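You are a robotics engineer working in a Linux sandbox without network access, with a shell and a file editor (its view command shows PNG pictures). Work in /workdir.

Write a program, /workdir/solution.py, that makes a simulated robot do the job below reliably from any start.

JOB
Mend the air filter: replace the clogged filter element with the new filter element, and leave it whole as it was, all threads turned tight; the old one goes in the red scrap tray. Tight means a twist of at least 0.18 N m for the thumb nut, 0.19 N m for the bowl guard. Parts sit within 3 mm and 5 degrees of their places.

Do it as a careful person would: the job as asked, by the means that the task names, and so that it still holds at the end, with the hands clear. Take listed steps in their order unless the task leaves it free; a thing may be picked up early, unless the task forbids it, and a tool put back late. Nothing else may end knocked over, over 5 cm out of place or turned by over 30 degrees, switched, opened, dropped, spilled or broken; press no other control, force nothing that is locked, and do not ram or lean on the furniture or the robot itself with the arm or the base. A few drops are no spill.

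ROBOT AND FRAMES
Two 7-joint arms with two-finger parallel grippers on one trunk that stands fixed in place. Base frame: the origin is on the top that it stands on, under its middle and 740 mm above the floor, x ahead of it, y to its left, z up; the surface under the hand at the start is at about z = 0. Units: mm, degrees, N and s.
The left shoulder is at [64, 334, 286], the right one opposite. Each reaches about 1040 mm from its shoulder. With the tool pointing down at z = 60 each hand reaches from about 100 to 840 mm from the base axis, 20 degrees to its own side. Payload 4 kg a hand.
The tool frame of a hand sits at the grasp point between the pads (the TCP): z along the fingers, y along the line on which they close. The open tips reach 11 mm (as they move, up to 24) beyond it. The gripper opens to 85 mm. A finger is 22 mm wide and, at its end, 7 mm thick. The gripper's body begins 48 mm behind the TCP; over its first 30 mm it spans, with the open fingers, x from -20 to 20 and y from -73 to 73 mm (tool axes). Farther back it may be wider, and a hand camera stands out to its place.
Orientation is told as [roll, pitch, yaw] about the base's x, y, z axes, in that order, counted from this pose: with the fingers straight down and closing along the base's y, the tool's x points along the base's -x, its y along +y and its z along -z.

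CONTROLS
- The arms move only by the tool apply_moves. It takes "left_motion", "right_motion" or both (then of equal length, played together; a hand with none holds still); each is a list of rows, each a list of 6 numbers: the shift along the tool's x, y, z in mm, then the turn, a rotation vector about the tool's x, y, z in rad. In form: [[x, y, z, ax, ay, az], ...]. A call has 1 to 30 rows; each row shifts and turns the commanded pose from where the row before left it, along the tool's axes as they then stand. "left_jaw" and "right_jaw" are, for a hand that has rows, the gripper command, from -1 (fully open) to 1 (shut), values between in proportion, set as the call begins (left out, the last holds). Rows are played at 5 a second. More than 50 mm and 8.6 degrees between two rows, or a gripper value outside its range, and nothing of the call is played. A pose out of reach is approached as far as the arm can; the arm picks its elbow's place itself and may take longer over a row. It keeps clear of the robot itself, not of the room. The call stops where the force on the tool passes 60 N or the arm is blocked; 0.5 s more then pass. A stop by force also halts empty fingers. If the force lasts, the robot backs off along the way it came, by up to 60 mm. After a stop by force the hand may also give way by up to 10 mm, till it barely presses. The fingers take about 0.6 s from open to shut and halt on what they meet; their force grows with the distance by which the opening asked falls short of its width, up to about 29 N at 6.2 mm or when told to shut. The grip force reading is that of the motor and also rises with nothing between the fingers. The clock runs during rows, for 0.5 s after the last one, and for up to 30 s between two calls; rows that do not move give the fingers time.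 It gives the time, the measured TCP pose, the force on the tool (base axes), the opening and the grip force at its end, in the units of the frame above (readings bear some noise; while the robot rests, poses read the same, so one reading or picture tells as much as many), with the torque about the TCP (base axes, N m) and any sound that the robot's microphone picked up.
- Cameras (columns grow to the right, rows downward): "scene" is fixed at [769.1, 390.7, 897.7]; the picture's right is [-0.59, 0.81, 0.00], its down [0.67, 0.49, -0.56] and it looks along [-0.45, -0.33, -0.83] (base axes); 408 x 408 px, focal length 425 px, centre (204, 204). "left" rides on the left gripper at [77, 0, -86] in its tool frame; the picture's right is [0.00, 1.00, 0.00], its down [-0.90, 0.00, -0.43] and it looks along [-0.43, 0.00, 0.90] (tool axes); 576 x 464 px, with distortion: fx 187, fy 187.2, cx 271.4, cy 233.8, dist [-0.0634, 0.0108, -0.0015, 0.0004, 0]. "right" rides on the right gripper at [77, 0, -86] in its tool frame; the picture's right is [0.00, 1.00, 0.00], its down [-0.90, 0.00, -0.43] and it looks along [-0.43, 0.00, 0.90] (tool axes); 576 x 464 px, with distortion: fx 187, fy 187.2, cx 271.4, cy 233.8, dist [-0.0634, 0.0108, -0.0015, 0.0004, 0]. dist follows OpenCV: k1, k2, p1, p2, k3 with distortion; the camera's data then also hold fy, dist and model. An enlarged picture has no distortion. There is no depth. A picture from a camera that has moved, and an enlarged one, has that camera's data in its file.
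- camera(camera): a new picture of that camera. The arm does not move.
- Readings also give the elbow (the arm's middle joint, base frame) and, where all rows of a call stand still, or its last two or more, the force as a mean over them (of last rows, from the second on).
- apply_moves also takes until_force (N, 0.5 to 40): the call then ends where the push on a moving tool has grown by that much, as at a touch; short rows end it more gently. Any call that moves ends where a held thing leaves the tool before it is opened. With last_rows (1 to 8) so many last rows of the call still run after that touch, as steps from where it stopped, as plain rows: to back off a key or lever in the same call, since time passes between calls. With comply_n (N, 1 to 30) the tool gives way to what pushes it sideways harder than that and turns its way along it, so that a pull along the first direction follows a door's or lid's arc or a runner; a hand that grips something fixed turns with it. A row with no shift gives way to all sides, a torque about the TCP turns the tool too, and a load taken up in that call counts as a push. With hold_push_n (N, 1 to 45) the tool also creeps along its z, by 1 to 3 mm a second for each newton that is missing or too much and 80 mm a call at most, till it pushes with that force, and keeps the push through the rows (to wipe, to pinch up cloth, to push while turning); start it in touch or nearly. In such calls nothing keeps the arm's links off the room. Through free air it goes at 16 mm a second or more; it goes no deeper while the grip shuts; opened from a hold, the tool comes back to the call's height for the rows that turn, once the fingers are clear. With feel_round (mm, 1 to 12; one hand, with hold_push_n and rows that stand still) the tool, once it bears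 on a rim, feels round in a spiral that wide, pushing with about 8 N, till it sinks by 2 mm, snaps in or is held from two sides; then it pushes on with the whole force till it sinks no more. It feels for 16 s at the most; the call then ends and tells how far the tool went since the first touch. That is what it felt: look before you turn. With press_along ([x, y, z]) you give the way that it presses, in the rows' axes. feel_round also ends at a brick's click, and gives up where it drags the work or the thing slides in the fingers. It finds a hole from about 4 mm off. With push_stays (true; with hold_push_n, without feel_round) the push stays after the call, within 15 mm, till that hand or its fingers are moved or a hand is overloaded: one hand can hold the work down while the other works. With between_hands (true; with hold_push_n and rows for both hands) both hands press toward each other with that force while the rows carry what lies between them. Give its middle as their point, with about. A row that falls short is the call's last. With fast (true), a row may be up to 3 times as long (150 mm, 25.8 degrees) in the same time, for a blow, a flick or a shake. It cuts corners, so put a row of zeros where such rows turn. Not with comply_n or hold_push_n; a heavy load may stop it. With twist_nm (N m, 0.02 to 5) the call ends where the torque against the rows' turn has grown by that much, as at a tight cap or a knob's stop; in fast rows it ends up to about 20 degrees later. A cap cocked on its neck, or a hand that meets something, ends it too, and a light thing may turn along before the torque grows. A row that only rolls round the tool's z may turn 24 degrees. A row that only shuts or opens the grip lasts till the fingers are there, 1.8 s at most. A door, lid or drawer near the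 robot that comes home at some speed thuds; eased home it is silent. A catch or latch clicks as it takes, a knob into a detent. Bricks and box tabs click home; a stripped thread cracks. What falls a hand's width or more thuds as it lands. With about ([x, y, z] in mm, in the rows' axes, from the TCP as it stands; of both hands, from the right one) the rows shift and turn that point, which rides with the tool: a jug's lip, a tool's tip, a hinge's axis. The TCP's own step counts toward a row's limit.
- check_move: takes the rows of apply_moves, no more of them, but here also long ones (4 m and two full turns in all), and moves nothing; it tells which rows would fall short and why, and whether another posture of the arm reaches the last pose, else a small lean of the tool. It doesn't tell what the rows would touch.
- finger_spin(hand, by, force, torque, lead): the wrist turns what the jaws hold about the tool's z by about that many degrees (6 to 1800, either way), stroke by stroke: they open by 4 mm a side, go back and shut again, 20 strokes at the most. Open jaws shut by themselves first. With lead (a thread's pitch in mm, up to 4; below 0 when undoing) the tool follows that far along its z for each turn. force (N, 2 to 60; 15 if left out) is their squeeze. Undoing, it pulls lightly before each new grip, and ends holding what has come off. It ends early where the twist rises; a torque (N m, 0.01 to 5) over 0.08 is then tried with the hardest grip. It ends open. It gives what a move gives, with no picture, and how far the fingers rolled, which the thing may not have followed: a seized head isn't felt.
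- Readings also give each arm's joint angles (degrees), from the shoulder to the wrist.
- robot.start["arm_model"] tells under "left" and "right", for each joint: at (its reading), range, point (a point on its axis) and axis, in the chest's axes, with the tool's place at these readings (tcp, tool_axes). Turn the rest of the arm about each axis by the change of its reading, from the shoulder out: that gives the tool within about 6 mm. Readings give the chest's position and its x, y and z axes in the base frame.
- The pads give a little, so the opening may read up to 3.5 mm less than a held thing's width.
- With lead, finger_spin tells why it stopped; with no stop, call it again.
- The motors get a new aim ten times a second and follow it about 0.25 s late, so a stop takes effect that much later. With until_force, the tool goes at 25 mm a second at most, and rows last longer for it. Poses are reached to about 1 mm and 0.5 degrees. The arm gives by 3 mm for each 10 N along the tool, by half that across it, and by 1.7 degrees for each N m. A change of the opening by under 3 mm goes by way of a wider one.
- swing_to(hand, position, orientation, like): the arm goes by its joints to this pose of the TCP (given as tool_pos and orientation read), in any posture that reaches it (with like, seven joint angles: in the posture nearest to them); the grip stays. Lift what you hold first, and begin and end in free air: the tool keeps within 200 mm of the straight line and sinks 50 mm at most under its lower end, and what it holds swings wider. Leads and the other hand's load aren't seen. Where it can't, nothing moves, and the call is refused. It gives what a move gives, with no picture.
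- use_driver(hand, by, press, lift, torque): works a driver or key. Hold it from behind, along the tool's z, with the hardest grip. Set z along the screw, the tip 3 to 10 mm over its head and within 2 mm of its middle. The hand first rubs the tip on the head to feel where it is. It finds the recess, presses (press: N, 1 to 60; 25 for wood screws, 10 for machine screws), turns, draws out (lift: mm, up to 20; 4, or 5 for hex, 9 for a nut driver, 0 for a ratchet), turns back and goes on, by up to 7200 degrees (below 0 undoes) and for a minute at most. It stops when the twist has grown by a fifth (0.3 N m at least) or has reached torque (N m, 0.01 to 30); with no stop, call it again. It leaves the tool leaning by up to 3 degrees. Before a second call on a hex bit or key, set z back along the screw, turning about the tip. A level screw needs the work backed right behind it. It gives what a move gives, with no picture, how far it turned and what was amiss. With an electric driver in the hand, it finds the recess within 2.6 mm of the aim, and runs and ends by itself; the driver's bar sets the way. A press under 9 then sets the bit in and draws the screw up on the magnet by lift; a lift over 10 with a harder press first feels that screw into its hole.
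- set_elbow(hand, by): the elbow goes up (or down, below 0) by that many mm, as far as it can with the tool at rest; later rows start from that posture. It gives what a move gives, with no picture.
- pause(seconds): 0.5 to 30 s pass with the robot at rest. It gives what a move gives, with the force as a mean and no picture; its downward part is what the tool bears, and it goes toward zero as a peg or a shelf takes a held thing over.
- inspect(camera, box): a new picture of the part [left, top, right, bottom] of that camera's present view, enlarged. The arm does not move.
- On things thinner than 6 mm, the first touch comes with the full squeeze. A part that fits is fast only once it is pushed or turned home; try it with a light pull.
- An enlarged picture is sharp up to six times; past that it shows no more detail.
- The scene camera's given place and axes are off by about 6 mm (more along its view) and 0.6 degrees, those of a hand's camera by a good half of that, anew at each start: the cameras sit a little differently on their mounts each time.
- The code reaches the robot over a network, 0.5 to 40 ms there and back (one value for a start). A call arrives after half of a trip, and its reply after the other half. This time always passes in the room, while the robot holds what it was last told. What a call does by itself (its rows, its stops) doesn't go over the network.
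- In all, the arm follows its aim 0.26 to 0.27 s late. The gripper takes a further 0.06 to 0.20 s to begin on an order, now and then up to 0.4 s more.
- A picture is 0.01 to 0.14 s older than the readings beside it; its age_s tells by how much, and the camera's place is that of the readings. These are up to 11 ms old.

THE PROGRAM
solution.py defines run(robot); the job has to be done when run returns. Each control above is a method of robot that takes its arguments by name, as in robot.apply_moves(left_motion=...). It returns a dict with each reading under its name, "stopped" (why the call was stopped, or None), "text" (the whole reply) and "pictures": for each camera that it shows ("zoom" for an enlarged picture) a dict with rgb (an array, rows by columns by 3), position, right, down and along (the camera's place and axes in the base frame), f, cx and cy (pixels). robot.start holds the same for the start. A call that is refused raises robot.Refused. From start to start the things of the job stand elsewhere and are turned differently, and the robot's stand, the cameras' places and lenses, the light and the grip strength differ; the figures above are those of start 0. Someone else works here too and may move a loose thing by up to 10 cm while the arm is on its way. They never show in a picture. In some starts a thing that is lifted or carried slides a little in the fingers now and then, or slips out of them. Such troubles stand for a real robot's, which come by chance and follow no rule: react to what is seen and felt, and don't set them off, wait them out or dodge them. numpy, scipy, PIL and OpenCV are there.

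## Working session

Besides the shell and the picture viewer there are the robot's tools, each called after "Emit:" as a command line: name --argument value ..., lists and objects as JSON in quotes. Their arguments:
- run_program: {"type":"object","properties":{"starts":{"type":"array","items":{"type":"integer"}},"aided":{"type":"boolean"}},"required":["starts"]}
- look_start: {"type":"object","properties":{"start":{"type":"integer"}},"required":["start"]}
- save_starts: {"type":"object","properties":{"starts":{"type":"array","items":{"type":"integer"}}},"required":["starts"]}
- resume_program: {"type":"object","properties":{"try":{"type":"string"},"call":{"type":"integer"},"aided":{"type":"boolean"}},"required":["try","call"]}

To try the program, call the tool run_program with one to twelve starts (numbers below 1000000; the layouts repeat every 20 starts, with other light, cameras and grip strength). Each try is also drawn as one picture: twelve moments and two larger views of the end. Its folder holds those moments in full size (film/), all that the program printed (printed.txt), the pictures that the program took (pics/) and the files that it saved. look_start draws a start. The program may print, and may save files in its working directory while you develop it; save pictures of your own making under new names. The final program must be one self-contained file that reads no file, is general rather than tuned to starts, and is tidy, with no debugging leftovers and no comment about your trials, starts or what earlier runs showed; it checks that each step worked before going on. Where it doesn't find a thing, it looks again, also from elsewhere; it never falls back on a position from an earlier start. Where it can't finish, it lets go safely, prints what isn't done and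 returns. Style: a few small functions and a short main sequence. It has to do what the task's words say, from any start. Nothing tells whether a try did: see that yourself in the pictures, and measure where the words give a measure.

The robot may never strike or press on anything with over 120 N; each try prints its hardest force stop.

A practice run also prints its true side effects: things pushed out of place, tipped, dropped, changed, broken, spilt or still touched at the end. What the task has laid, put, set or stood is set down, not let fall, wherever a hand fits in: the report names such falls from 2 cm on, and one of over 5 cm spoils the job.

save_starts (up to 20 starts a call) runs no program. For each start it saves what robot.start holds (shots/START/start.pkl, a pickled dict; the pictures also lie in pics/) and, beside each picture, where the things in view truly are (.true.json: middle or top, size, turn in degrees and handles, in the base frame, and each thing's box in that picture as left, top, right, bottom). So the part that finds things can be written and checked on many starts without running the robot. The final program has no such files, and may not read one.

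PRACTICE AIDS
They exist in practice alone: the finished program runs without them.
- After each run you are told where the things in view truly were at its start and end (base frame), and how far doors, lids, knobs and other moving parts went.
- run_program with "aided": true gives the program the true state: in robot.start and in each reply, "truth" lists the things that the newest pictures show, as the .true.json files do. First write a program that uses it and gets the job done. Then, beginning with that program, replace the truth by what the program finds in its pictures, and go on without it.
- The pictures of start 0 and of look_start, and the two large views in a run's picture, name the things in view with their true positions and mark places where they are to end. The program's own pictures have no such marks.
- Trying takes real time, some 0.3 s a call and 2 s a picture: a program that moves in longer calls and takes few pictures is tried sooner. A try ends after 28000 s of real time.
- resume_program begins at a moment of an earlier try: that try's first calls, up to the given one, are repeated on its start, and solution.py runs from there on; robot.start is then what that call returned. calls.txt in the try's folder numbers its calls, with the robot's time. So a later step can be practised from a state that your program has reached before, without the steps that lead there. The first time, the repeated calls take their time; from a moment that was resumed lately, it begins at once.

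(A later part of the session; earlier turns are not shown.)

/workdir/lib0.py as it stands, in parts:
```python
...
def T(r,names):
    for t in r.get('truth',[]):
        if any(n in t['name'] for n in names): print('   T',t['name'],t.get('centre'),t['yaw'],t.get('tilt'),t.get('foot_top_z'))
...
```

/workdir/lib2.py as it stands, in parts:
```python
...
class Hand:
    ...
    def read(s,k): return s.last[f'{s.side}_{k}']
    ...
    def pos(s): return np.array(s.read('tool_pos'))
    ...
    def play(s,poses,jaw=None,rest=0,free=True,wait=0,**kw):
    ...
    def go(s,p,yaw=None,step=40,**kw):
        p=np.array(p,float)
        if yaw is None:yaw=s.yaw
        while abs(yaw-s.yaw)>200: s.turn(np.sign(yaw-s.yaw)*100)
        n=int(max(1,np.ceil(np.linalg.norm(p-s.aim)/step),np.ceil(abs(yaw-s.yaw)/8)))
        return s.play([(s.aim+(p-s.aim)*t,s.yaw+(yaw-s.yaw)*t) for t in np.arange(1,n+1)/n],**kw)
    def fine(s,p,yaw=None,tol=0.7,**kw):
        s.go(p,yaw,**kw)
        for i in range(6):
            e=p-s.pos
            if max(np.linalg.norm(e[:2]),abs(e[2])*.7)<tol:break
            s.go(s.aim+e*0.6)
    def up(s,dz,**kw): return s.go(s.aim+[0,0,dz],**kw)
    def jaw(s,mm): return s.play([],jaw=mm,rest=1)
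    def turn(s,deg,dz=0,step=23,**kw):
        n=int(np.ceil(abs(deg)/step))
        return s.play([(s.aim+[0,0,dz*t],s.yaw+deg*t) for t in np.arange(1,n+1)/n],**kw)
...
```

```bash
cd /workdir; awk '$1>110 && $1<130' runs/012_start4/printed.txt | head -8 | cut -c1-140; cat > solution.py <<'E'
import sys,time; sys.path.insert(0,'/workdir')
from lib2 import *
def run(robot):
    A=np.array([390.,-85]);h=Hand(robot,'right');n='thumb nut'
    cw,ccw=-260,30
    h.q=True
    h.go([300,-220,183]);h.fine([300,-220,38]);h.up(-25,step=4,until_force=3,free=False);N=h.pos;h.jaw(50);h.go([300,-220,200])
    h.go([*A,200],jaw=55);h.fine([*A,141.5]);h.jaw(0);h.up(30,step=5)
    for off,how in (([1.2,0],'feel'),([0,1.5],'spiral'),([-2.8,0],'feel'),([2,2],'spiral'),([-1.0,-1.0],'push')):
        h.q=True;h.fine([*(A+off),170],tol=0.5);h.q=False;print(off,how)
        h.up(-33,step=4.5,until_force=5,free=False);T(h.last,['baffle'])
        if h.pos[2]>143:
            if how=='feel':
                h.play([],rest=2,hold_push_n=5,feel_round=3,free=False);print(h.last['text'].split('\n')[-1])
            elif how=='spiral':
                t=np.linspace(0,1,25)[1:]
                h.play([(h.aim+[3*k*np.cos(k*6*np.pi),3*k*np.sin(k*6*np.pi),0],h.yaw) for k in t]+[(h.aim.copy(),h.yaw)],hold_push_n=4,free=False)
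            else: h.up(-12,step=2,until_force=15,free=False)
            T(h.last,['baffle'])
        h.q=True;h.aim[:2]=h.pos[:2];h.up(170-h.pos[2],step=5,free=False)
    h.fine([*A,170]);h.up(-29,step=4.5,until_force=5,free=False);h.jaw(55);h.up(50);T(h.last,['baffle'])
    h.go([300,-220,200]);h.fine([*N[:2],27]);h.jaw(0);h.up(160)
    h.go([*A,185],ccw);h.fine([*A,172]);T(h.last,[n])
    h.go([*A,150],step=4.5,until_force=5,free=False);T(h.last,[n])
    z=h.pos[2]
    h.turn(-60,hold_push_n=4,twist_nm=0.2,free=False);T(h.last,[n])
    h.turn(cw-h.yaw,-0.6,twist_nm=0.2,free=False);T(h.last,[n]);done=290
    while done<2160-60:
        h.turn(ccw-h.yaw,z-done/360-h.aim[2],jaw=42,wait=3)
        if np.linalg.norm(h.pos[:2]-A)>1.2:h.fine([*A,z-done/360])
        d=min(290,2140-done)
        h.turn(-d,-d/360,jaw=0,wait=3,twist_nm=0.2,free=False);done+=ccw-h.yaw
        if done>2095:break
    for i in range(30):
        h.turn(-4,rest=2,free=False);m=[h.read('torque')[2]]
        if i>5:
            for j in range(2): h.last=robot.pause(seconds=0.5);m.append(h.read('torque')[2])
        print(round(h.yaw),h.read('orientation')[2],m,[t['yaw'] for t in h.last['truth'] if t['name']==n],h.last.get('sound',''),h.read('opening'))
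    h.jaw(45);h.up(40)
E
```

```text
113.3 [389.1, -84.9, 199.1] [0.2, -0.1, 119.9] F [0.4, 0.3, -0.4] M [0.01, -0.03, 0.02] op 43.0 0.0  {}
114.2 [388.9, -83.5, 154.9] [0.3, 0.0, 120.1] F [-0.2, -0.8, -0.5] M [-0.03, 0.01, -0.03] op 43.0 0.0  {}
115.0 [390.3, -85.7, 154.9] [0.3, -0.1, 120.1] F [-0.3, -0.2, -0.2] M [-0.01, 0.01, 0.01] op 43.0 0.0  {}
115.7 [389.4, -84.9, 153.7] [0.2, 0.0, 120.1] F [1.0, 0.4, -0.3] M [-0.03, -0.06, -0.01] op 43.0 0.0  {}
116.4 [389.9, -85.7, 155.4] [0.2, -0.1, 120.1] F [-0.2, -0.9, -0.2] M [0.01, 0.02, -0.01] op 43.0 0.0  {}
117.2 [390.4, -84.9, 155.4] [0.2, 0.0, 120.1] F [-0.1, 0.2, 0.2] M [0.01, 0.01, 0.03] op 43.0 0.1  {}
120.6 [390.0, -85.1, 155.3] [0.1, 0.0, 130.0] F [-3.94, -2.3, 3.25] M [0.09, 0.04, -0.09] op 27.2 30.0  {}
124.6 [390.2, -85.0, 155.8] [0.1, 0.3, 0.1] F [-5.6, -2.9, -1.1] M [-0.02, 0.06, -0.03] op 27.2 29.9  {}
```

Emit:
resume_program --try "012_start4" --call 130 --aided true

```text
start 4: the program ran to its end; ended at 485 s after 165 calls; force stops 0; side effects: none; picture: runs/015_start4/film.png
truly, at the start (base frame, mm): swirl ring middle [390.0, -85.0, 71.0], turned 0.0 degrees; new filter element middle [231.0, -124.0, 20.0], turned -126.0 degrees; clear filter bowl middle [390.0, -85.0, 112.0], turned 0.0 degrees; bowl guard middle [390.0, -85.0, 103.0], turned 0.0 degrees; clogged filter element middle [390.0, -85.0, 96.0], turned 0.0 degrees; scrap top [625.0, -85.0, 4.0], turned 0.0 degrees; air filter leaflet middle [452.0, 146.0, 133.0], turned 8.0 degrees
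truly, at the end (base frame, mm): swirl ring middle [390.0, -85.0, 71.0], turned -5.0 degrees; new filter element middle [231.0, -124.0, 20.0], turned -126.0 degrees; baffle disc middle [389.0, -85.0, 122.0], turned -6.0 degrees; clear filter bowl middle [429.0, -298.0, 52.0], turned 0.0 degrees; thumb nut middle [390.0, -85.0, 135.0], turned 175.0 degrees; bowl guard middle [559.0, -270.0, 52.0], turned -12.0 degrees; clogged filter element middle [390.0, -85.0, 96.0], turned -5.0 degrees; scrap top [625.0, -85.0, 4.0], turned 0.0 degrees; air filter leaflet middle [452.0, 146.0, 133.0], turned 8.0 degrees; red scrap tray middle [625.0, -85.0, 18.0], turned 0.0 degrees
5.0, 122.0] 0.0 0 [116.0, 128.0]
[2, 2] spiral
278.8 [391.8, -81.9, 165.3] [0.1, 0.2, -134.9] F [-0.6, -0.6, 0.4] M [-0.01, -0.01, 0.0] op 37.5 30.2 stopped in row 3 (right hand): the force on the tool changed {}
   T baffle disc [392.0, -82.0, 146.0] 0.0 0 [140.0, 152.0]
284.3 [390.8, -84.3, 160.2] [0.1, -0.1, -134.9] F [-1.9, -2.8, -0.2] M [-0.03, 0.05, 0.03] op 37.5 29.4  {}
   T baffle disc [391.0, -84.0, 141.0] 0.0 0 [134.0, 147.0]
[-1.0, -1.0] push
291.5 [389.4, -85.1, 151.4] [0.0, 0.1, -134.9] F [-0.7, 0.5, 0.6] M [-0.06, 0.03, -0.02] op 37.5 29.7 stopped in row 7 (right hand): the force on the tool changed {}
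   T baffle disc [389.0, -85.0, 132.0] 0.0 0 [126.0, 138.0]
293.0 [389.5, -85.1, 151.4] [0.0, 0.1, -134.9] F [0.5, 0.2, 0.5] M [0.0, 0.0, 0.01] op 37.5 29.9 stopped in row 5 (right hand): the force on the tool changed {}
   T baffle disc [389.0, -85.0, 132.0] 0.0 0 [126.0, 138.0]
   T baffle disc [389.0, -85.0, 122.0] 0.0 0 [116.0, 128.0]
   T thumb nut [390.0, -85.0, 152.0] -89.0 0 [145.0, 159.0]
   T thumb nut [390.0, -85.0, 141.0] -89.0 0 [134.0, 148.0]
   T thumb nut [390.0, -85.0, 141.0] -149.0 0 [134.0, 148.0]
   T thumb nut [390.0, -85.0, 140.0] -19.0 0 [133.0, 147.0]
-84 -84.6 [0.02] [-72.0]  26.9
-88 -88.2 [-0.01] [-76.0]  26.9
-92 -92.0 [0.04] [-80.0]  26.9
-96 -95.9 [0.06] [-84.0]  26.9
-100 -99.9 [0.03] [-88.0]  26.9
-104 -103.9 [0.01] [-92.0]  26.9
-108 -107.9 [0.09, 0.01, 0.0] [-96.0]  26.9
-112 -111.8 [0.09, 0.02, 0.02] [-99.0]  26.9
-116 -115.7 [0.13, 0.08, 0.08] [-103.0]  26.9
-120 -119.9 [0.06, -0.01, 0.01] [-108.0]  26.9
-124 -123.8 [0.08, 0.03, -0.04] [-111.0]  26.9
-128 -127.8 [0.1, 0.04, 0.05] [-115.0]  26.9
-132 -131.7 [0.09, 0.12, 0.06] [-119.0]  26.9
-136 -135.9 [0.14, 0.12, 0.07] [-123.0]  26.9
-140 -139.7 [0.06, 0.06, 0.09] [-127.0]  26.9
-144 -143.7 [0.07, 0.09, 0.06] [-131.0]  26.9
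-148 -147.7 [0.13, 0.06, 0.08] [-135.0]  26.9
-152 -152.0 [0.02, -0.05, 0.01] [-139.0]  26.9
-156 -156.0 [0.07, 0.07, -0.04] [-143.0]  26.9
-160 -159.8 [0.14, 0.09, 0.07] [-147.0]  26.9
-164 -164.1 [0.15, -0.07, -0.03] [-151.0]  26.6
-168 -167.8 [0.13, 0.08, -0.11] [-155.0]  26.6
-172 -172.1 [0.07, 0.05, -0.12] [-159.0]  26.6
-176 -175.9 [0.13, -0.01, 0.03] [-163.0]  26.6
-180 -180.0 [0.11, 0.01, 0.11] [-166.0]  26.6
-184 176.1 [0.15, 0.11, 0.1] [-170.0]  26.6
-188 171.9 [0.05, 0.05, -0.12] [-174.0]  26.6
-192 168.2 [0.06, 0.08, 0.02] [-177.0]  26.6
-196 164.1 [0.15, -0.09, -0.01] [179.0]  26.6
-200 160.0 [0.2, -0.04, 0.1] [175.0]  26.6
```

```bash
cd /workdir; sed 's/ {}//; s/stopped in row \([0-9]*\) (right hand): the/STOP\1/' runs/015_start4/printed.txt | sed -z 's/\n   T/ T/g' | head -28 | cut -c1-330
```

```text
[1.2, 0] feel
252.4 [390.8, -84.4, 151.5] [-0.2, 0.0, -134.8] F [-0.5, 0.4, 0.1] M [-0.03, 0.0, 0.02] op 37.5 29.7 STOP7 force on the tool changed T baffle disc [391.0, -84.0, 132.0] 0.0 0 [126.0, 138.0]
256.9 [390.1, -84.1, 141.7] [0.1, 0.1, -135.0] F [-0.59, -0.14, 3.61] M [0.02, -0.05, 0.02] op 37.5 29.5 stopped in row 2 (right hand): it sank and bears again, or i {'the right tool went since the first touch': [-0.6, 0.3, -10.0]}
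stopped in row 2 (right hand): it sank and bears again, or is held from two sides; the commanded pose is now the measured one T baffle disc [390.0, -84.0, 122.0] 0.0 0 [116.0, 128.0]
[0, 1.5] spiral
261.6 [390.2, -84.2, 141.8] [0.1, 0.0, -135.0] F [0.1, 0.1, -0.5] M [0.03, 0.05, 0.01] op 37.5 29.6 STOP8 force on the tool changed T baffle disc [390.0, -84.0, 122.0] 0.0 0 [116.0, 128.0]
[-2.8, 0] feel
265.2 [388.2, -84.8, 165.5] [0.1, 0.0, -135.0] F [0.8, -1.6, 1.2] M [0.0, 0.02, 0.01] op 37.5 29.4 STOP3 force on the tool changed T baffle disc [388.0, -85.0, 146.0] 0.0 0 [140.0, 152.0]
270.7 [389.4, -84.7, 141.5] [0.1, 0.2, -134.9] F [0.02, -0.13, 2.06] M [-0.02, 0.0, 0.01] op 37.5 30.0 stopped in row 2 (right hand): it sank and bears again, or i {'the right tool went since the first touch': [1.7, -0.1, -24.0]}
stopped in row 2 (right hand): it sank and bears again, or is held from two sides; the commanded pose is now the measured one T baffle disc [389.0, -85.0, 122.0] 0.0 0 [116.0, 128.0]
[2, 2] spiral
278.8 [391.8, -81.9, 165.3] [0.1, 0.2, -134.9] F [-0.6, -0.6, 0.4] M [-0.01, -0.01, 0.0] op 37.5 30.2 STOP3 force on the tool changed T baffle disc [392.0, -82.0, 146.0] 0.0 0 [140.0, 152.0]
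284.3 [390.8, -84.3, 160.2] [0.1, -0.1, -134.9] F [-1.9, -2.8, -0.2] M [-0.03, 0.05, 0.03] op 37.5 29.4  T baffle disc [391.0, -84.0, 141.0] 0.0 0 [134.0, 147.0]
[-1.0, -1.0] push
291.5 [389.4, -85.1, 151.4] [0.0, 0.1, -134.9] F [-0.7, 0.5, 0.6] M [-0.06, 0.03, -0.02] op 37.5 29.7 STOP7 force on the tool changed T baffle disc [389.0, -85.0, 132.0] 0.0 0 [126.0, 138.0]
293.0 [389.5, -85.1, 151.4] [0.0, 0.1, -134.9] F [0.5, 0.2, 0.5] M [0.0, 0.0, 0.01] op 37.5 29.9 STOP5 force on the tool changed T baffle disc [389.0, -85.0, 132.0] 0.0 0 [126.0, 138.0] T baffle disc [389.0, -85.0, 122.0] 0.0 0 [116.0, 128.0] T thumb nut [390.0, -85.0, 152.0] -89.0 0 [145.0, 159.0] T thumb nut [390.0, -85.0, 141
-84 -84.6 [0.02] [-72.0]  26.9
-88 -88.2 [-0.01] [-76.0]  26.9
-92 -92.0 [0.04] [-80.0]  26.9
-96 -95.9 [0.06] [-84.0]  26.9
-100 -99.9 [0.03] [-88.0]  26.9
-104 -103.9 [0.01] [-92.0]  26.9
-108 -107.9 [0.09, 0.01, 0.0] [-96.0]  26.9
-112 -111.8 [0.09, 0.02, 0.02] [-99.0]  26.9
-116 -115.7 [0.13, 0.08, 0.08] [-103.0]  26.9
-120 -119.9 [0.06, -0.01, 0.01] [-108.0]  26.9
-124 -123.8 [0.08, 0.03, -0.04] [-111.0]  26.9
-128 -127.8 [0.1, 0.04, 0.05] [-115.0]  26.9
```

```bash
cd /workdir; tail -5 runs/015_start4/calls.txt; cat > solution.py <<'E'
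import sys,time; sys.path.insert(0,'/workdir')
from lib2 import *
def run(robot):
    A=np.array([390.,-85]);h=Hand(robot,'right');n='thumb nut'
    h.q=True
    robot.inspect(camera='scene',box=[170,200,240,270])
    z=h.pos[2]
    h.turn(30-h.yaw,jaw=42,wait=3);h.fine([*A,z]);h.jaw(0)
    hi=0
    for i in range(45):
        h.turn(-6,rest=2,free=False);m=[h.read('torque')[2]]
        snd=[l for l in h.last['text'].split('\n') if 'sound' in l or 'hear' in l]
        h.last=robot.pause(seconds=0.5);m.append(h.read('torque')[2])
        print(round(h.yaw),h.read('orientation')[2],m,h.read('mean force'),[(t['yaw'],t['foot_top_z']) for t in h.last['truth'] if t['name']==n],snd,h.read('opening'))
        hi+=m[0]>0.3
        if hi>9:break
    h.jaw(45);h.up(40)
    robot.inspect(camera='scene',box=[170,200,240,270])
E
```

```text
291 480.4 s apply_moves
292 481.4 s pause
293 482.5 s pause
294 484.2 s apply_moves
295 484.9 s apply_moves
```

Emit:
resume_program --try "015_start4" --call 293 --aided true

```text
start 4: the program ran to its end; ended at 575 s after 86 calls; force stops 0; side effects: none; picture: runs/016_start4/film.png
truly, at the start (base frame, mm): swirl ring middle [390.0, -85.0, 71.0], turned 0.0 degrees; new filter element middle [231.0, -124.0, 20.0], turned -126.0 degrees; clear filter bowl middle [390.0, -85.0, 112.0], turned 0.0 degrees; bowl guard middle [390.0, -85.0, 103.0], turned 0.0 degrees; clogged filter element middle [390.0, -85.0, 96.0], turned 0.0 degrees; scrap top [625.0, -85.0, 4.0], turned 0.0 degrees; air filter leaflet middle [452.0, 146.0, 133.0], turned 8.0 degrees
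truly, at the end (base frame, mm): swirl ring middle [390.0, -85.0, 71.0], turned -43.0 degrees; new filter element middle [231.0, -124.0, 20.0], turned -126.0 degrees; baffle disc middle [391.0, -85.0, 122.0], turned -122.0 degrees; clear filter bowl middle [429.0, -298.0, 52.0], turned 0.0 degrees; thumb nut middle [390.0, -85.0, 135.0], turned 66.0 degrees; bowl guard middle [559.0, -270.0, 52.0], turned -12.0 degrees; clogged filter element middle [390.0, -85.0, 96.0], turned -43.0 degrees; scrap top [625.0, -85.0, 4.0], turned 0.0 degrees; air filter leaflet middle [452.0, 146.0, 133.0], turned 8.0 degrees; red scrap tray middle [625.0, -85.0, 18.0], turned 0.0 degrees
] [(153.0, [128.0, 142.0])] [] 26.6
-18 -17.6 [0.19, 0.08] [2.03, 3.06, -3.29] [(149.0, [128.0, 142.0])] [] 26.6
-24 -23.8 [0.13, 0.1] [2.33, 3.15, -3.55] [(143.0, [128.0, 142.0])] [] 26.6
-30 -29.8 [0.18, 0.16] [2.35, 3.24, -2.69] [(138.0, [128.0, 142.0])] [] 26.8
-36 -35.7 [0.17, 0.16] [2.61, 2.67, -2.91] [(133.0, [128.0, 142.0])] [] 26.8
-42 -41.7 [0.2, 0.2] [2.65, 4.39, -4.99] [(128.0, [128.0, 142.0])] [] 26.8
-48 -47.7 [0.18, 0.17] [2.27, 3.19, -6.02] [(123.0, [128.0, 142.0])] [] 26.8
-54 -53.6 [0.3, 0.2] [2.69, 2.93, -6.19] [(118.0, [127.0, 142.0])] [] 26.8
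-60 -59.6 [0.23, 0.23] [1.81, 3.16, -4.04] [(112.0, [127.0, 141.0])] [] 27.3
-66 -65.8 [0.27, 0.19] [2.42, 2.32, -3.74] [(107.0, [127.0, 141.0])] [] 27.3
-72 -71.7 [0.25, 0.19] [2.87, 2.51, -3.86] [(102.0, [127.0, 141.0])] [] 27.3
-78 -77.7 [0.27, 0.27] [0.49, 0.4, -2.52] [(97.0, [127.0, 141.0])] [] 27.3
-84 -83.6 [0.27, 0.16] [-0.52, 2.76, -2.93] [(92.0, [127.0, 141.0])] [] 27.3
-90 -89.8 [0.3, 0.22] [1.45, 2.79, -2.99] [(87.0, [127.0, 141.0])] [] 27.3
-96 -95.6 [0.23, 0.27] [-0.7, 3.11, -2.83] [(82.0, [127.0, 141.0])] [] 27.3
-102 -101.8 [0.31, 0.14] [2.15, 3.22, -5.59] [(77.0, [127.0, 141.0])] [] 27.3
-108 -107.7 [0.27, 0.29] [1.93, 2.93, -5.34] [(73.0, [127.0, 141.0])] [] 27.3
-114 -113.4 [0.27, 0.2] [1.53, 2.22, -5.44] [(70.0, [127.0, 141.0])] [] 27.3
-120 -119.7 [0.14, 0.09] [0.0, 0.34, -2.28] [(67.0, [127.0, 141.0])] [] 27.3
-126 -125.7 [0.22, 0.12] [-0.48, 0.0, -2.88] [(66.0, [127.0, 141.0])] [] 26.9
-132 -131.2 [0.49, 0.36] [-1.77, -1.6, -2.03] [(66.0, [127.0, 141.0])] [] 26.4
-138 -137.4 [0.38, 0.33] [-0.28, 0.54, -2.67] [(66.0, [127.0, 141.0])] [] 27.3
-144 -143.4 [0.32, 0.2] [0.12, 1.09, -5.63] [(66.0, [127.0, 141.0])] [] 27.3
-150 -149.8 [0.26, 0.16] [-2.46, 1.75, -3.42] [(66.0, [127.0, 141.0])] [] 27.3
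-156 -155.9 [0.22, 0.12] [-2.59, 1.62, -0.75] [(66.0, [127.0, 141.0])] [] 26.6
-162 -161.2 [0.45, 0.39] [0.25, 0.43, -0.39] [(66.0, [127.0, 141.0])] [] 26.5
-168 -167.5 [0.38, 0.38] [1.51, 2.59, -1.52] [(66.0, [127.0, 141.0])] [] 27.2
-174 -173.3 [0.35, 0.32] [1.31, 2.52, -1.51] [(66.0, [127.0, 141.0])] [] 27.2
-180 180.0 [0.21, 0.16] [1.3, 2.6, -0.72] [(66.0, [127.0, 141.0])] [] 27.2
-186 174.2 [0.19, 0.18] [-0.53, 3.8, -0.24] [(66.0, [127.0, 141.0])] [] 26.8
-192 168.6 [0.46, 0.41] [2.53, 4.33, -1.26] [(66.0, [127.0, 141.0])] [] 27.1
-198 162.5 [0.44, 0.4] [1.87, 2.85, -0.65] [(66.0, [127.0, 141.0])] [] 27.1
-204 156.3 [0.33, 0.3] [3.61, 2.65, -3.88] [(66.0, [127.0, 141.0])] [] 27.1
```

```bash
cd /workdir; ls; cat lib2.py; echo ------; cat runs/013_start4/solution.py | head -300
```

```text
__pycache__
lib0.py
lib1.py
lib2.py
pics
runs
sheet.py
shots
solution.py
start0
v
import numpy as np, pickle, os
from scipy.spatial.transform import Rotation as Rot
from lib0 import S,T
DOWN=np.diag([-1.,1,-1]); STILL=[0.0]*6
def rot(yaw): return Rot.from_euler('z',yaw,degrees=True).as_matrix()@DOWN
class Hand:
    def __init__(s,robot,side):
        s.robot,s.side,s.last=robot,side,robot.start
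        s.sign=1 if side=='left' else -1
        s.aim,s.aim_R=s.pos,s.R
        y=s.read('orientation')[2]; ref=s.sign*(130-s.read('joint angles')[6])
        s.yaw=ref+(y-ref+180)%360-180
        s.q=False
    def read(s,k): return s.last[f'{s.side}_{k}']
    @property
    def pos(s): return np.array(s.read('tool_pos'))
    @property
    def R(s): return Rot.from_euler('xyz',s.read('orientation'),degrees=True).as_matrix()@DOWN
    def play(s,poses,jaw=None,rest=0,free=True,wait=0,**kw):
        rows=[STILL]*wait;p,R=s.aim,s.aim_R
        for q,y in poses:
            Rn=rot(y)
            rv=Rot.from_matrix(R.T@Rn).as_rotvec()
            if abs(rv[2])>0.14: rv[:2]=0; Rn=R@Rot.from_rotvec(rv).as_matrix()
            rows.append([*map(float,R.T@(q-p)),*map(float,rv)]);p,R=q,Rn
        rows+=[STILL]*rest
        a={s.side+'_motion':rows}
        if jaw is not None: a[s.side+'_jaw']=float(1-2*jaw/85)
        j0=s.read('joint angles')[6];y0=s.yaw;p0=s.aim
        s.last=s.robot.apply_moves(**a,**kw)
        if not s.q:S(s.last,s.side)
        ref=y0-s.sign*(s.read('joint angles')[6]-j0)
        ym=ref+(s.read('orientation')[2]-ref+180)%360-180
        s.aim,s.aim_R=np.array(p,float),R
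        if poses:s.yaw=poses[-1][1]
        if s.last['stopped'] or 'hold_push_n' in kw: s.aim[2]=s.pos[2]
        if s.last['stopped'] and abs(s.yaw-y0)>1 or abs(ym-s.yaw)>2: s.yaw=ym;s.aim_R=rot(ym)
        err=s.pos-s.aim
        if s.last['stopped'] and not ('until_force' in kw or 'twist_nm' in kw or 'feel_round' in kw): raise RuntimeError(s.last['stopped'])
        if np.linalg.norm(err[:2])>8: raise RuntimeError('short')
        elif free and poses:
            s.aim=s.aim+err*0.1
            s.aim_R=s.aim_R@Rot.from_rotvec(0.1*Rot.from_matrix(s.aim_R.T@s.R).as_rotvec()).as_matrix()
        return s.last
    def go(s,p,yaw=None,step=40,**kw):
        p=np.array(p,float)
        if yaw is None:yaw=s.yaw
        while abs(yaw-s.yaw)>200: s.turn(np.sign(yaw-s.yaw)*100)
        n=int(max(1,np.ceil(np.linalg.norm(p-s.aim)/step),np.ceil(abs(yaw-s.yaw)/8)))
        return s.play([(s.aim+(p-s.aim)*t,s.yaw+(yaw-s.yaw)*t) for t in np.arange(1,n+1)/n],**kw)
    def fine(s,p,yaw=None,tol=0.7,**kw):
        s.go(p,yaw,**kw)
        for i in range(6):
            e=p-s.pos
            if max(np.linalg.norm(e[:2]),abs(e[2])*.7)<tol:break
            s.go(s.aim+e*0.6)
    def up(s,dz,**kw): return s.go(s.aim+[0,0,dz],**kw)
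    def jaw(s,mm): return s.play([],jaw=mm,rest=1)
    def turn(s,deg,dz=0,step=23,**kw):
        n=int(np.ceil(abs(deg)/step))
        return s.play([(s.aim+[0,0,dz*t],s.yaw+deg*t) for t in np.arange(1,n+1)/n],**kw)
    def look(s,tag,point=None,size=None):
        if point is None: r=s.robot.camera(camera=s.side);pic=r['pictures'][s.side]
        else:
            c=s.R.T@(np.array(point)-s.pos)-[77,0,-86]
            z=c@[-.43,0,.903];u=271.4+187*c[1]/z;v=233.8+187*(c@[-.903,0,-.43])/z
            h=max(39,187*size/2/z);w=h*576/464
            r=s.robot.inspect(camera=s.side,box=[int(u-w),int(v-h),int(u+w),int(v+h)]);pic=r['pictures']['zoom']
        n=len([f for f in os.listdir('.') if f.endswith('.pkl')])
        pickle.dump(dict(tag=tag,pic=pic,pos=s.pos,R=s.R,truth=r.get('truth'),side=s.side,opening=s.read('opening')),open(f'p{n:03d}_{tag}.pkl','wb'))
        return r
------
import sys,time; sys.path.insert(0,'/workdir')
from lib2 import *
P=dict(guard=('bowl guard',56,105,50.5,91),bowl=('clear filter bowl',48,103,60,80),nut=('thumb nut',27,14,128,27),baffle=('baffle disc',38,12,116,25.5),old=('clogged filter element',30,40,76,40),new=('new filter element',30,40,76,40))
def find(r,n):
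    for t in r['truth']:
        if t['name']==n:return np.array(t.get('centre',t.get('top'))[:2])
def run(robot):
    A=np.array([390.,-85]);tray=np.array([625.,-85]);new=np.array([231.,-124])
    side='left' if A[1]>0 else 'right';h=Hand(robot,side);sg=h.sign
    cw,ccw=sorted([sg*0,sg*240])
    def unscrew(k,pitch,length):
        n,d,H,seat,g=P[k];z=seat+g
        h.go([*A,z+45],cw,jaw=d+16);h.fine([*A,z]);turned=0
        for i in range(14):
            h.q=True;h.jaw(0)
            if i==0:h.turn(10,step=2,free=False,rest=2);S(h.last,side)
            h.q=False;h.turn(ccw-h.yaw,pitch*240/360,free=False);turned+=240;T(h.last,[n])
            if turned*pitch/360>0.85*length:
                h.up(12,step=3,until_force=6,free=False)
                if not h.last['stopped']:return
            h.q=True;h.jaw(d+14);h.turn(cw-h.yaw,z+min(length,turned*pitch/360)-h.aim[2]);h.fine([*A,z+min(length,turned*pitch/360)],tol=1.2)
        raise RuntimeError('no off')
    def park(k,xy,floor=0):
        n,d,H,seat,g=P[k]
        z=max(h.aim[2],175+g if k=='guard' else 155+g)
        h.up(z-h.aim[2]+.5,step=5,until_force=15,free=False);assert not h.last['stopped'];h.look('held_'+k,h.pos+[0,0,H-g],d+25)
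        h.go([*xy,z],sg*135);h.go([*xy,floor+g+12]);h.up(-25,step=4,until_force=3,free=False);T(h.last,[n])
        h.jaw(min(85,d+20));h.go([*xy,H+70]);h.look('table_'+k,[*xy,H+floor],d+40);h.go([*xy,220])
    def lift(k):
        n,d,H,seat,g=P[k]
        h.go([*A,230],sg*135,jaw=d+16);h.look('stack_'+k,[*A,seat+H],80);h.fine([*A,seat+g]);h.jaw(0)
    def fetch(k,xy):
        n,d,H,seat,g=P[k]
        h.go([*xy,230],sg*135,jaw=min(85,d+24));h.look('over');h.go([*xy,H+70]);r=h.look('table_'+k,[*xy,H],d+40)
        xy=find(r,n);h.fine([*xy,g]);h.jaw(0);h.look('held_'+k,h.pos+[0,0,H-g],d+25)
        h.go([*xy,175+g]);h.go([*A,175+g],ccw if k in('nut','guard') else None)
        top=170 if k=='guard' else 148
        h.fine([*A,top+g]);r=h.look('held_'+k,h.pos+[0,0,H-g],d+25);T(r,[n])
        for i in range(3):
            h.go([*A,seat+g-3],step=4.5,until_force=6,free=False);T(h.last,[n])
            if h.pos[2]<seat+g+9:break
    def screw(k,pitch):
        n,d,H,seat,g=P[k]
        for i in range(14):
            h.turn(cw-h.yaw,hold_push_n=4,twist_nm=0.08,free=False);T(h.last,[n])
            if h.last['stopped']:break
            z=h.pos[2];h.q=True;h.jaw(d+14);h.turn(ccw-h.yaw);h.fine([*A,z],tol=1.2);h.jaw(0);h.q=False
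        for i in range(25):
            h.turn(-3,rest=3,free=False);T(h.last,[n])
            if h.read('torque')[2]>0.4:break
        h.jaw(d+20);h.go([*A,230])
    spot=dict(guard=[A[0]+170,sg*270],bowl=[A[0]+40,sg*300],nut=[300,-220],baffle=[270,0])
    park('nut',spot['nut'])
    lift('baffle');park('baffle',spot['baffle'])
    lift('old');park('old',tray,4)
    h.go([*A,330],sg*10);h.look('survey');h.go([*A,220],sg*135);h.look('stack_stud',[*A,120],90)
    for k in('new','baffle'):
        fetch(k,spot.get(k,new));h.jaw(P[k][1]+16);h.go([*A,230])
    fetch('nut',spot['nut']);screw('nut',1)
    fetch('bowl',spot['bowl']);h.jaw(70);h.go([*A,230])
    fetch('guard',spot['guard']);screw('guard',2)
    h.look('stack_guard',[*A,155],90)
```

```bash
cd /workdir; ls runs runs/012_start4 runs/013_start4 | head -150; ls shots/0 shots/0/pics; cat shots/0/pics/000_right.true.json | head -120; nproc; free -g
```

```text
runs:
002_start9
003_start9
004_start9
005_start9
006_start9
007_start9
008_start9
009_start9
010_start4
011_start4
012_start4
013_start4
014_start4
015_start4
016_start4

runs/012_start4:
calls.txt
film
film.png
p000_survey.pkl
p001_cal.pkl
p002_cal.pkl
p003_cal.pkl
p004_cal.pkl
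p005_survey.pkl
p006_held_guard.pkl
p007_table_guard.pkl
p008_stack_bowl.pkl
p009_held_bowl.pkl
p010_table_bowl.pkl
p011_stack_nut.pkl
p012_held_nut.pkl
pics
printed.txt
solution.py

runs/013_start4:
calls.txt
film
film.png
p000_held_nut.pkl
p001_table_nut.pkl
p002_stack_baffle.pkl
p003_held_baffle.pkl
p004_table_baffle.pkl
p005_stack_old.pkl
p006_held_old.pkl
p007_table_old.pkl
p008_survey.pkl
p009_stack_stud.pkl
p010_over.pkl
p011_table_new.pkl
p012_held_new.pkl
p013_held_new.pkl
p014_over.pkl
p015_table_baffle.pkl
p016_held_baffle.pkl
p017_held_baffle.pkl
p018_over.pkl
p019_table_nut.pkl
p020_held_nut.pkl
p021_held_nut.pkl
p022_over.pkl
p023_table_bowl.pkl
p024_held_bowl.pkl
p025_held_bowl.pkl
p026_over.pkl
p027_table_guard.pkl
p028_held_guard.pkl
p029_held_guard.pkl
p030_stack_guard.pkl
pics
printed.txt
solution.py
shots/0:
pics
start.pkl

shots/0/pics:
000_left.json
000_left.png
000_left.true.json
000_right.json
000_right.png
000_right.true.json
000_scene.json
000_scene.png
000_scene.true.json
{"time_s": 0.0, "things": [{"name": "new filter element", "centre": [592.0, 129.0, 20.0], "size": [30.0, 30.0, 40.0], "yaw": -157.0, "tilt": 0, "foot_top_z": [0.0, 40.0], "box": [331, 250, 346, 261]}, {"name": "clear filter bowl", "centre": [360.0, 85.0, 112.0], "size": [48.0, 48.0, 103.0], "yaw": 180.0, "tilt": 0, "foot_top_z": [60.0, 163.0], "box": [331, 168, 362, 191]}, {"name": "bowl guard", "centre": [360.0, 85.0, 103.0], "size": [56.0, 56.0, 105.0], "yaw": 180.0, "tilt": 0, "foot_top_z": [51.0, 155.0], "box": [326, 165, 373, 202]}, {"name": "scrap", "top": [125.0, 85.0, 4.0], "size": [104.0, 124.0], "yaw": 180.0}, {"name": "air filter leaflet", "centre": [451.0, -183.0, 133.0], "size": [420.0, 193.0, 265.0], "yaw": 173.0, "tilt": 0, "foot_top_z": [0.0, 265.0], "box": [131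, 81, 275, 348]}]}2
               total        used        free      shared  buff/cache   available
Mem:               3           0           3           0           0           3
Swap:              0           0           0
```

View /workdir/runs/013_start4/film.png

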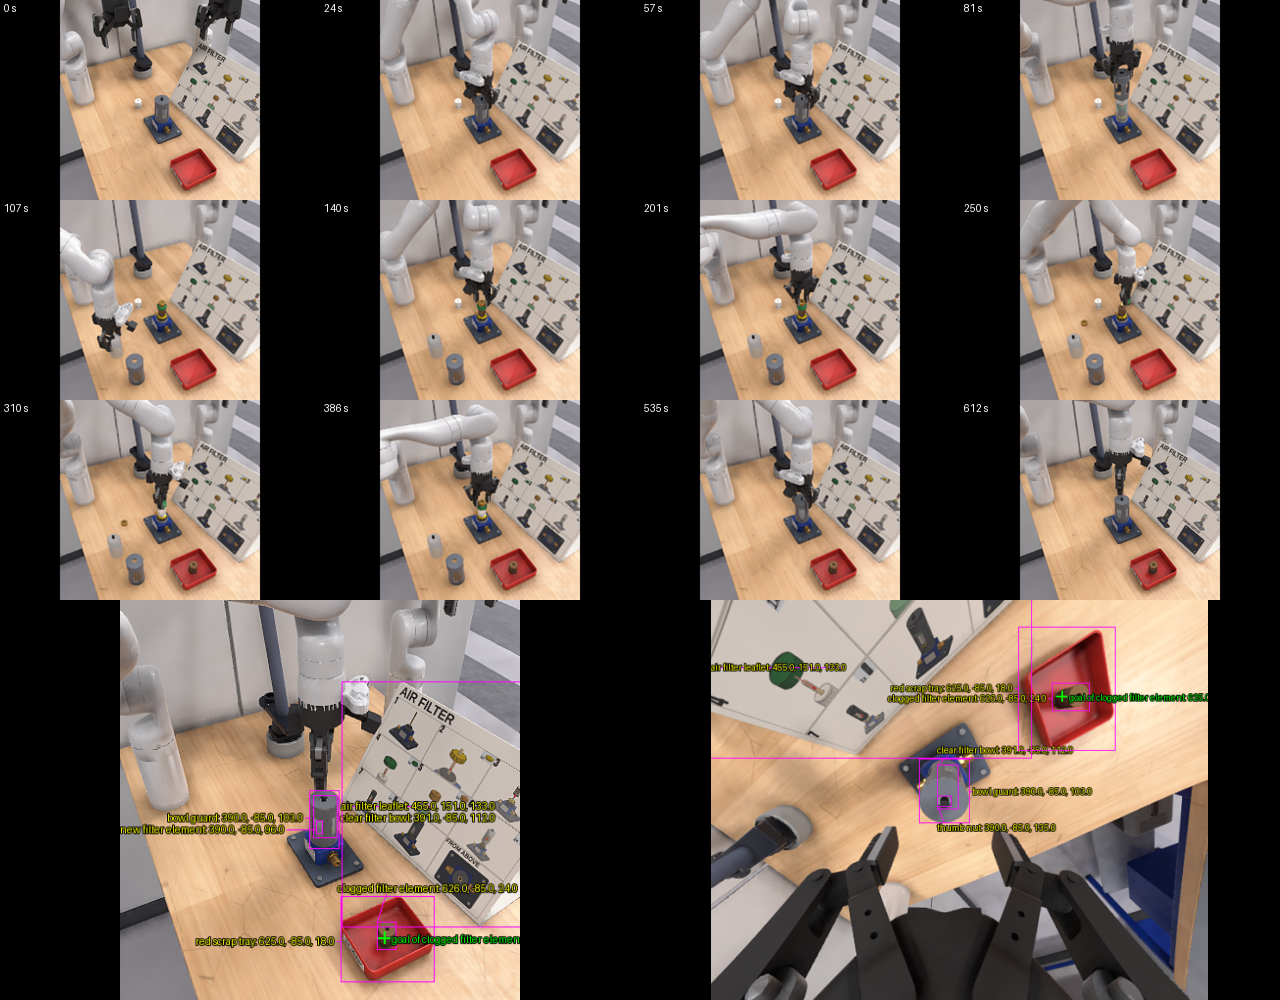

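```bash
cd /workdir; cat sheet.py; python3 sheet.py v/a.png 5 0.62 $(for i in $(seq 0 19); do echo shots/$i/pics/000_right.png; done); python3 sheet.py v/b.png 5 0.62 $(for i in $(seq 0 19); do echo shots/$i/pics/000_left.png; done);python3 sheet.py v/c.png 5 0.9 $(for i in $(seq 0 19); do echo shots/$i/pics/000_scene.png; done)
```

```text
import sys
from PIL import Image
def sheet(files,out,cols,scale=1):
    ims=[Image.open(f).convert('RGB') for f in files]
    w=int(max(i.width for i in ims)*scale);h=int(max(i.height for i in ims)*scale)
    S=Image.new('RGB',(w*cols,h*((len(ims)+cols-1)//cols)))
    for k,i in enumerate(ims):
        S.paste(i.resize((int(i.width*scale),int(i.height*scale)),Image.LANCZOS),(k%cols*w,k//cols*h))
    S.save(out)
if __name__=='__main__':
    sheet(sys.argv[4:],sys.argv[1],int(sys.argv[2]),float(sys.argv[3]))
```

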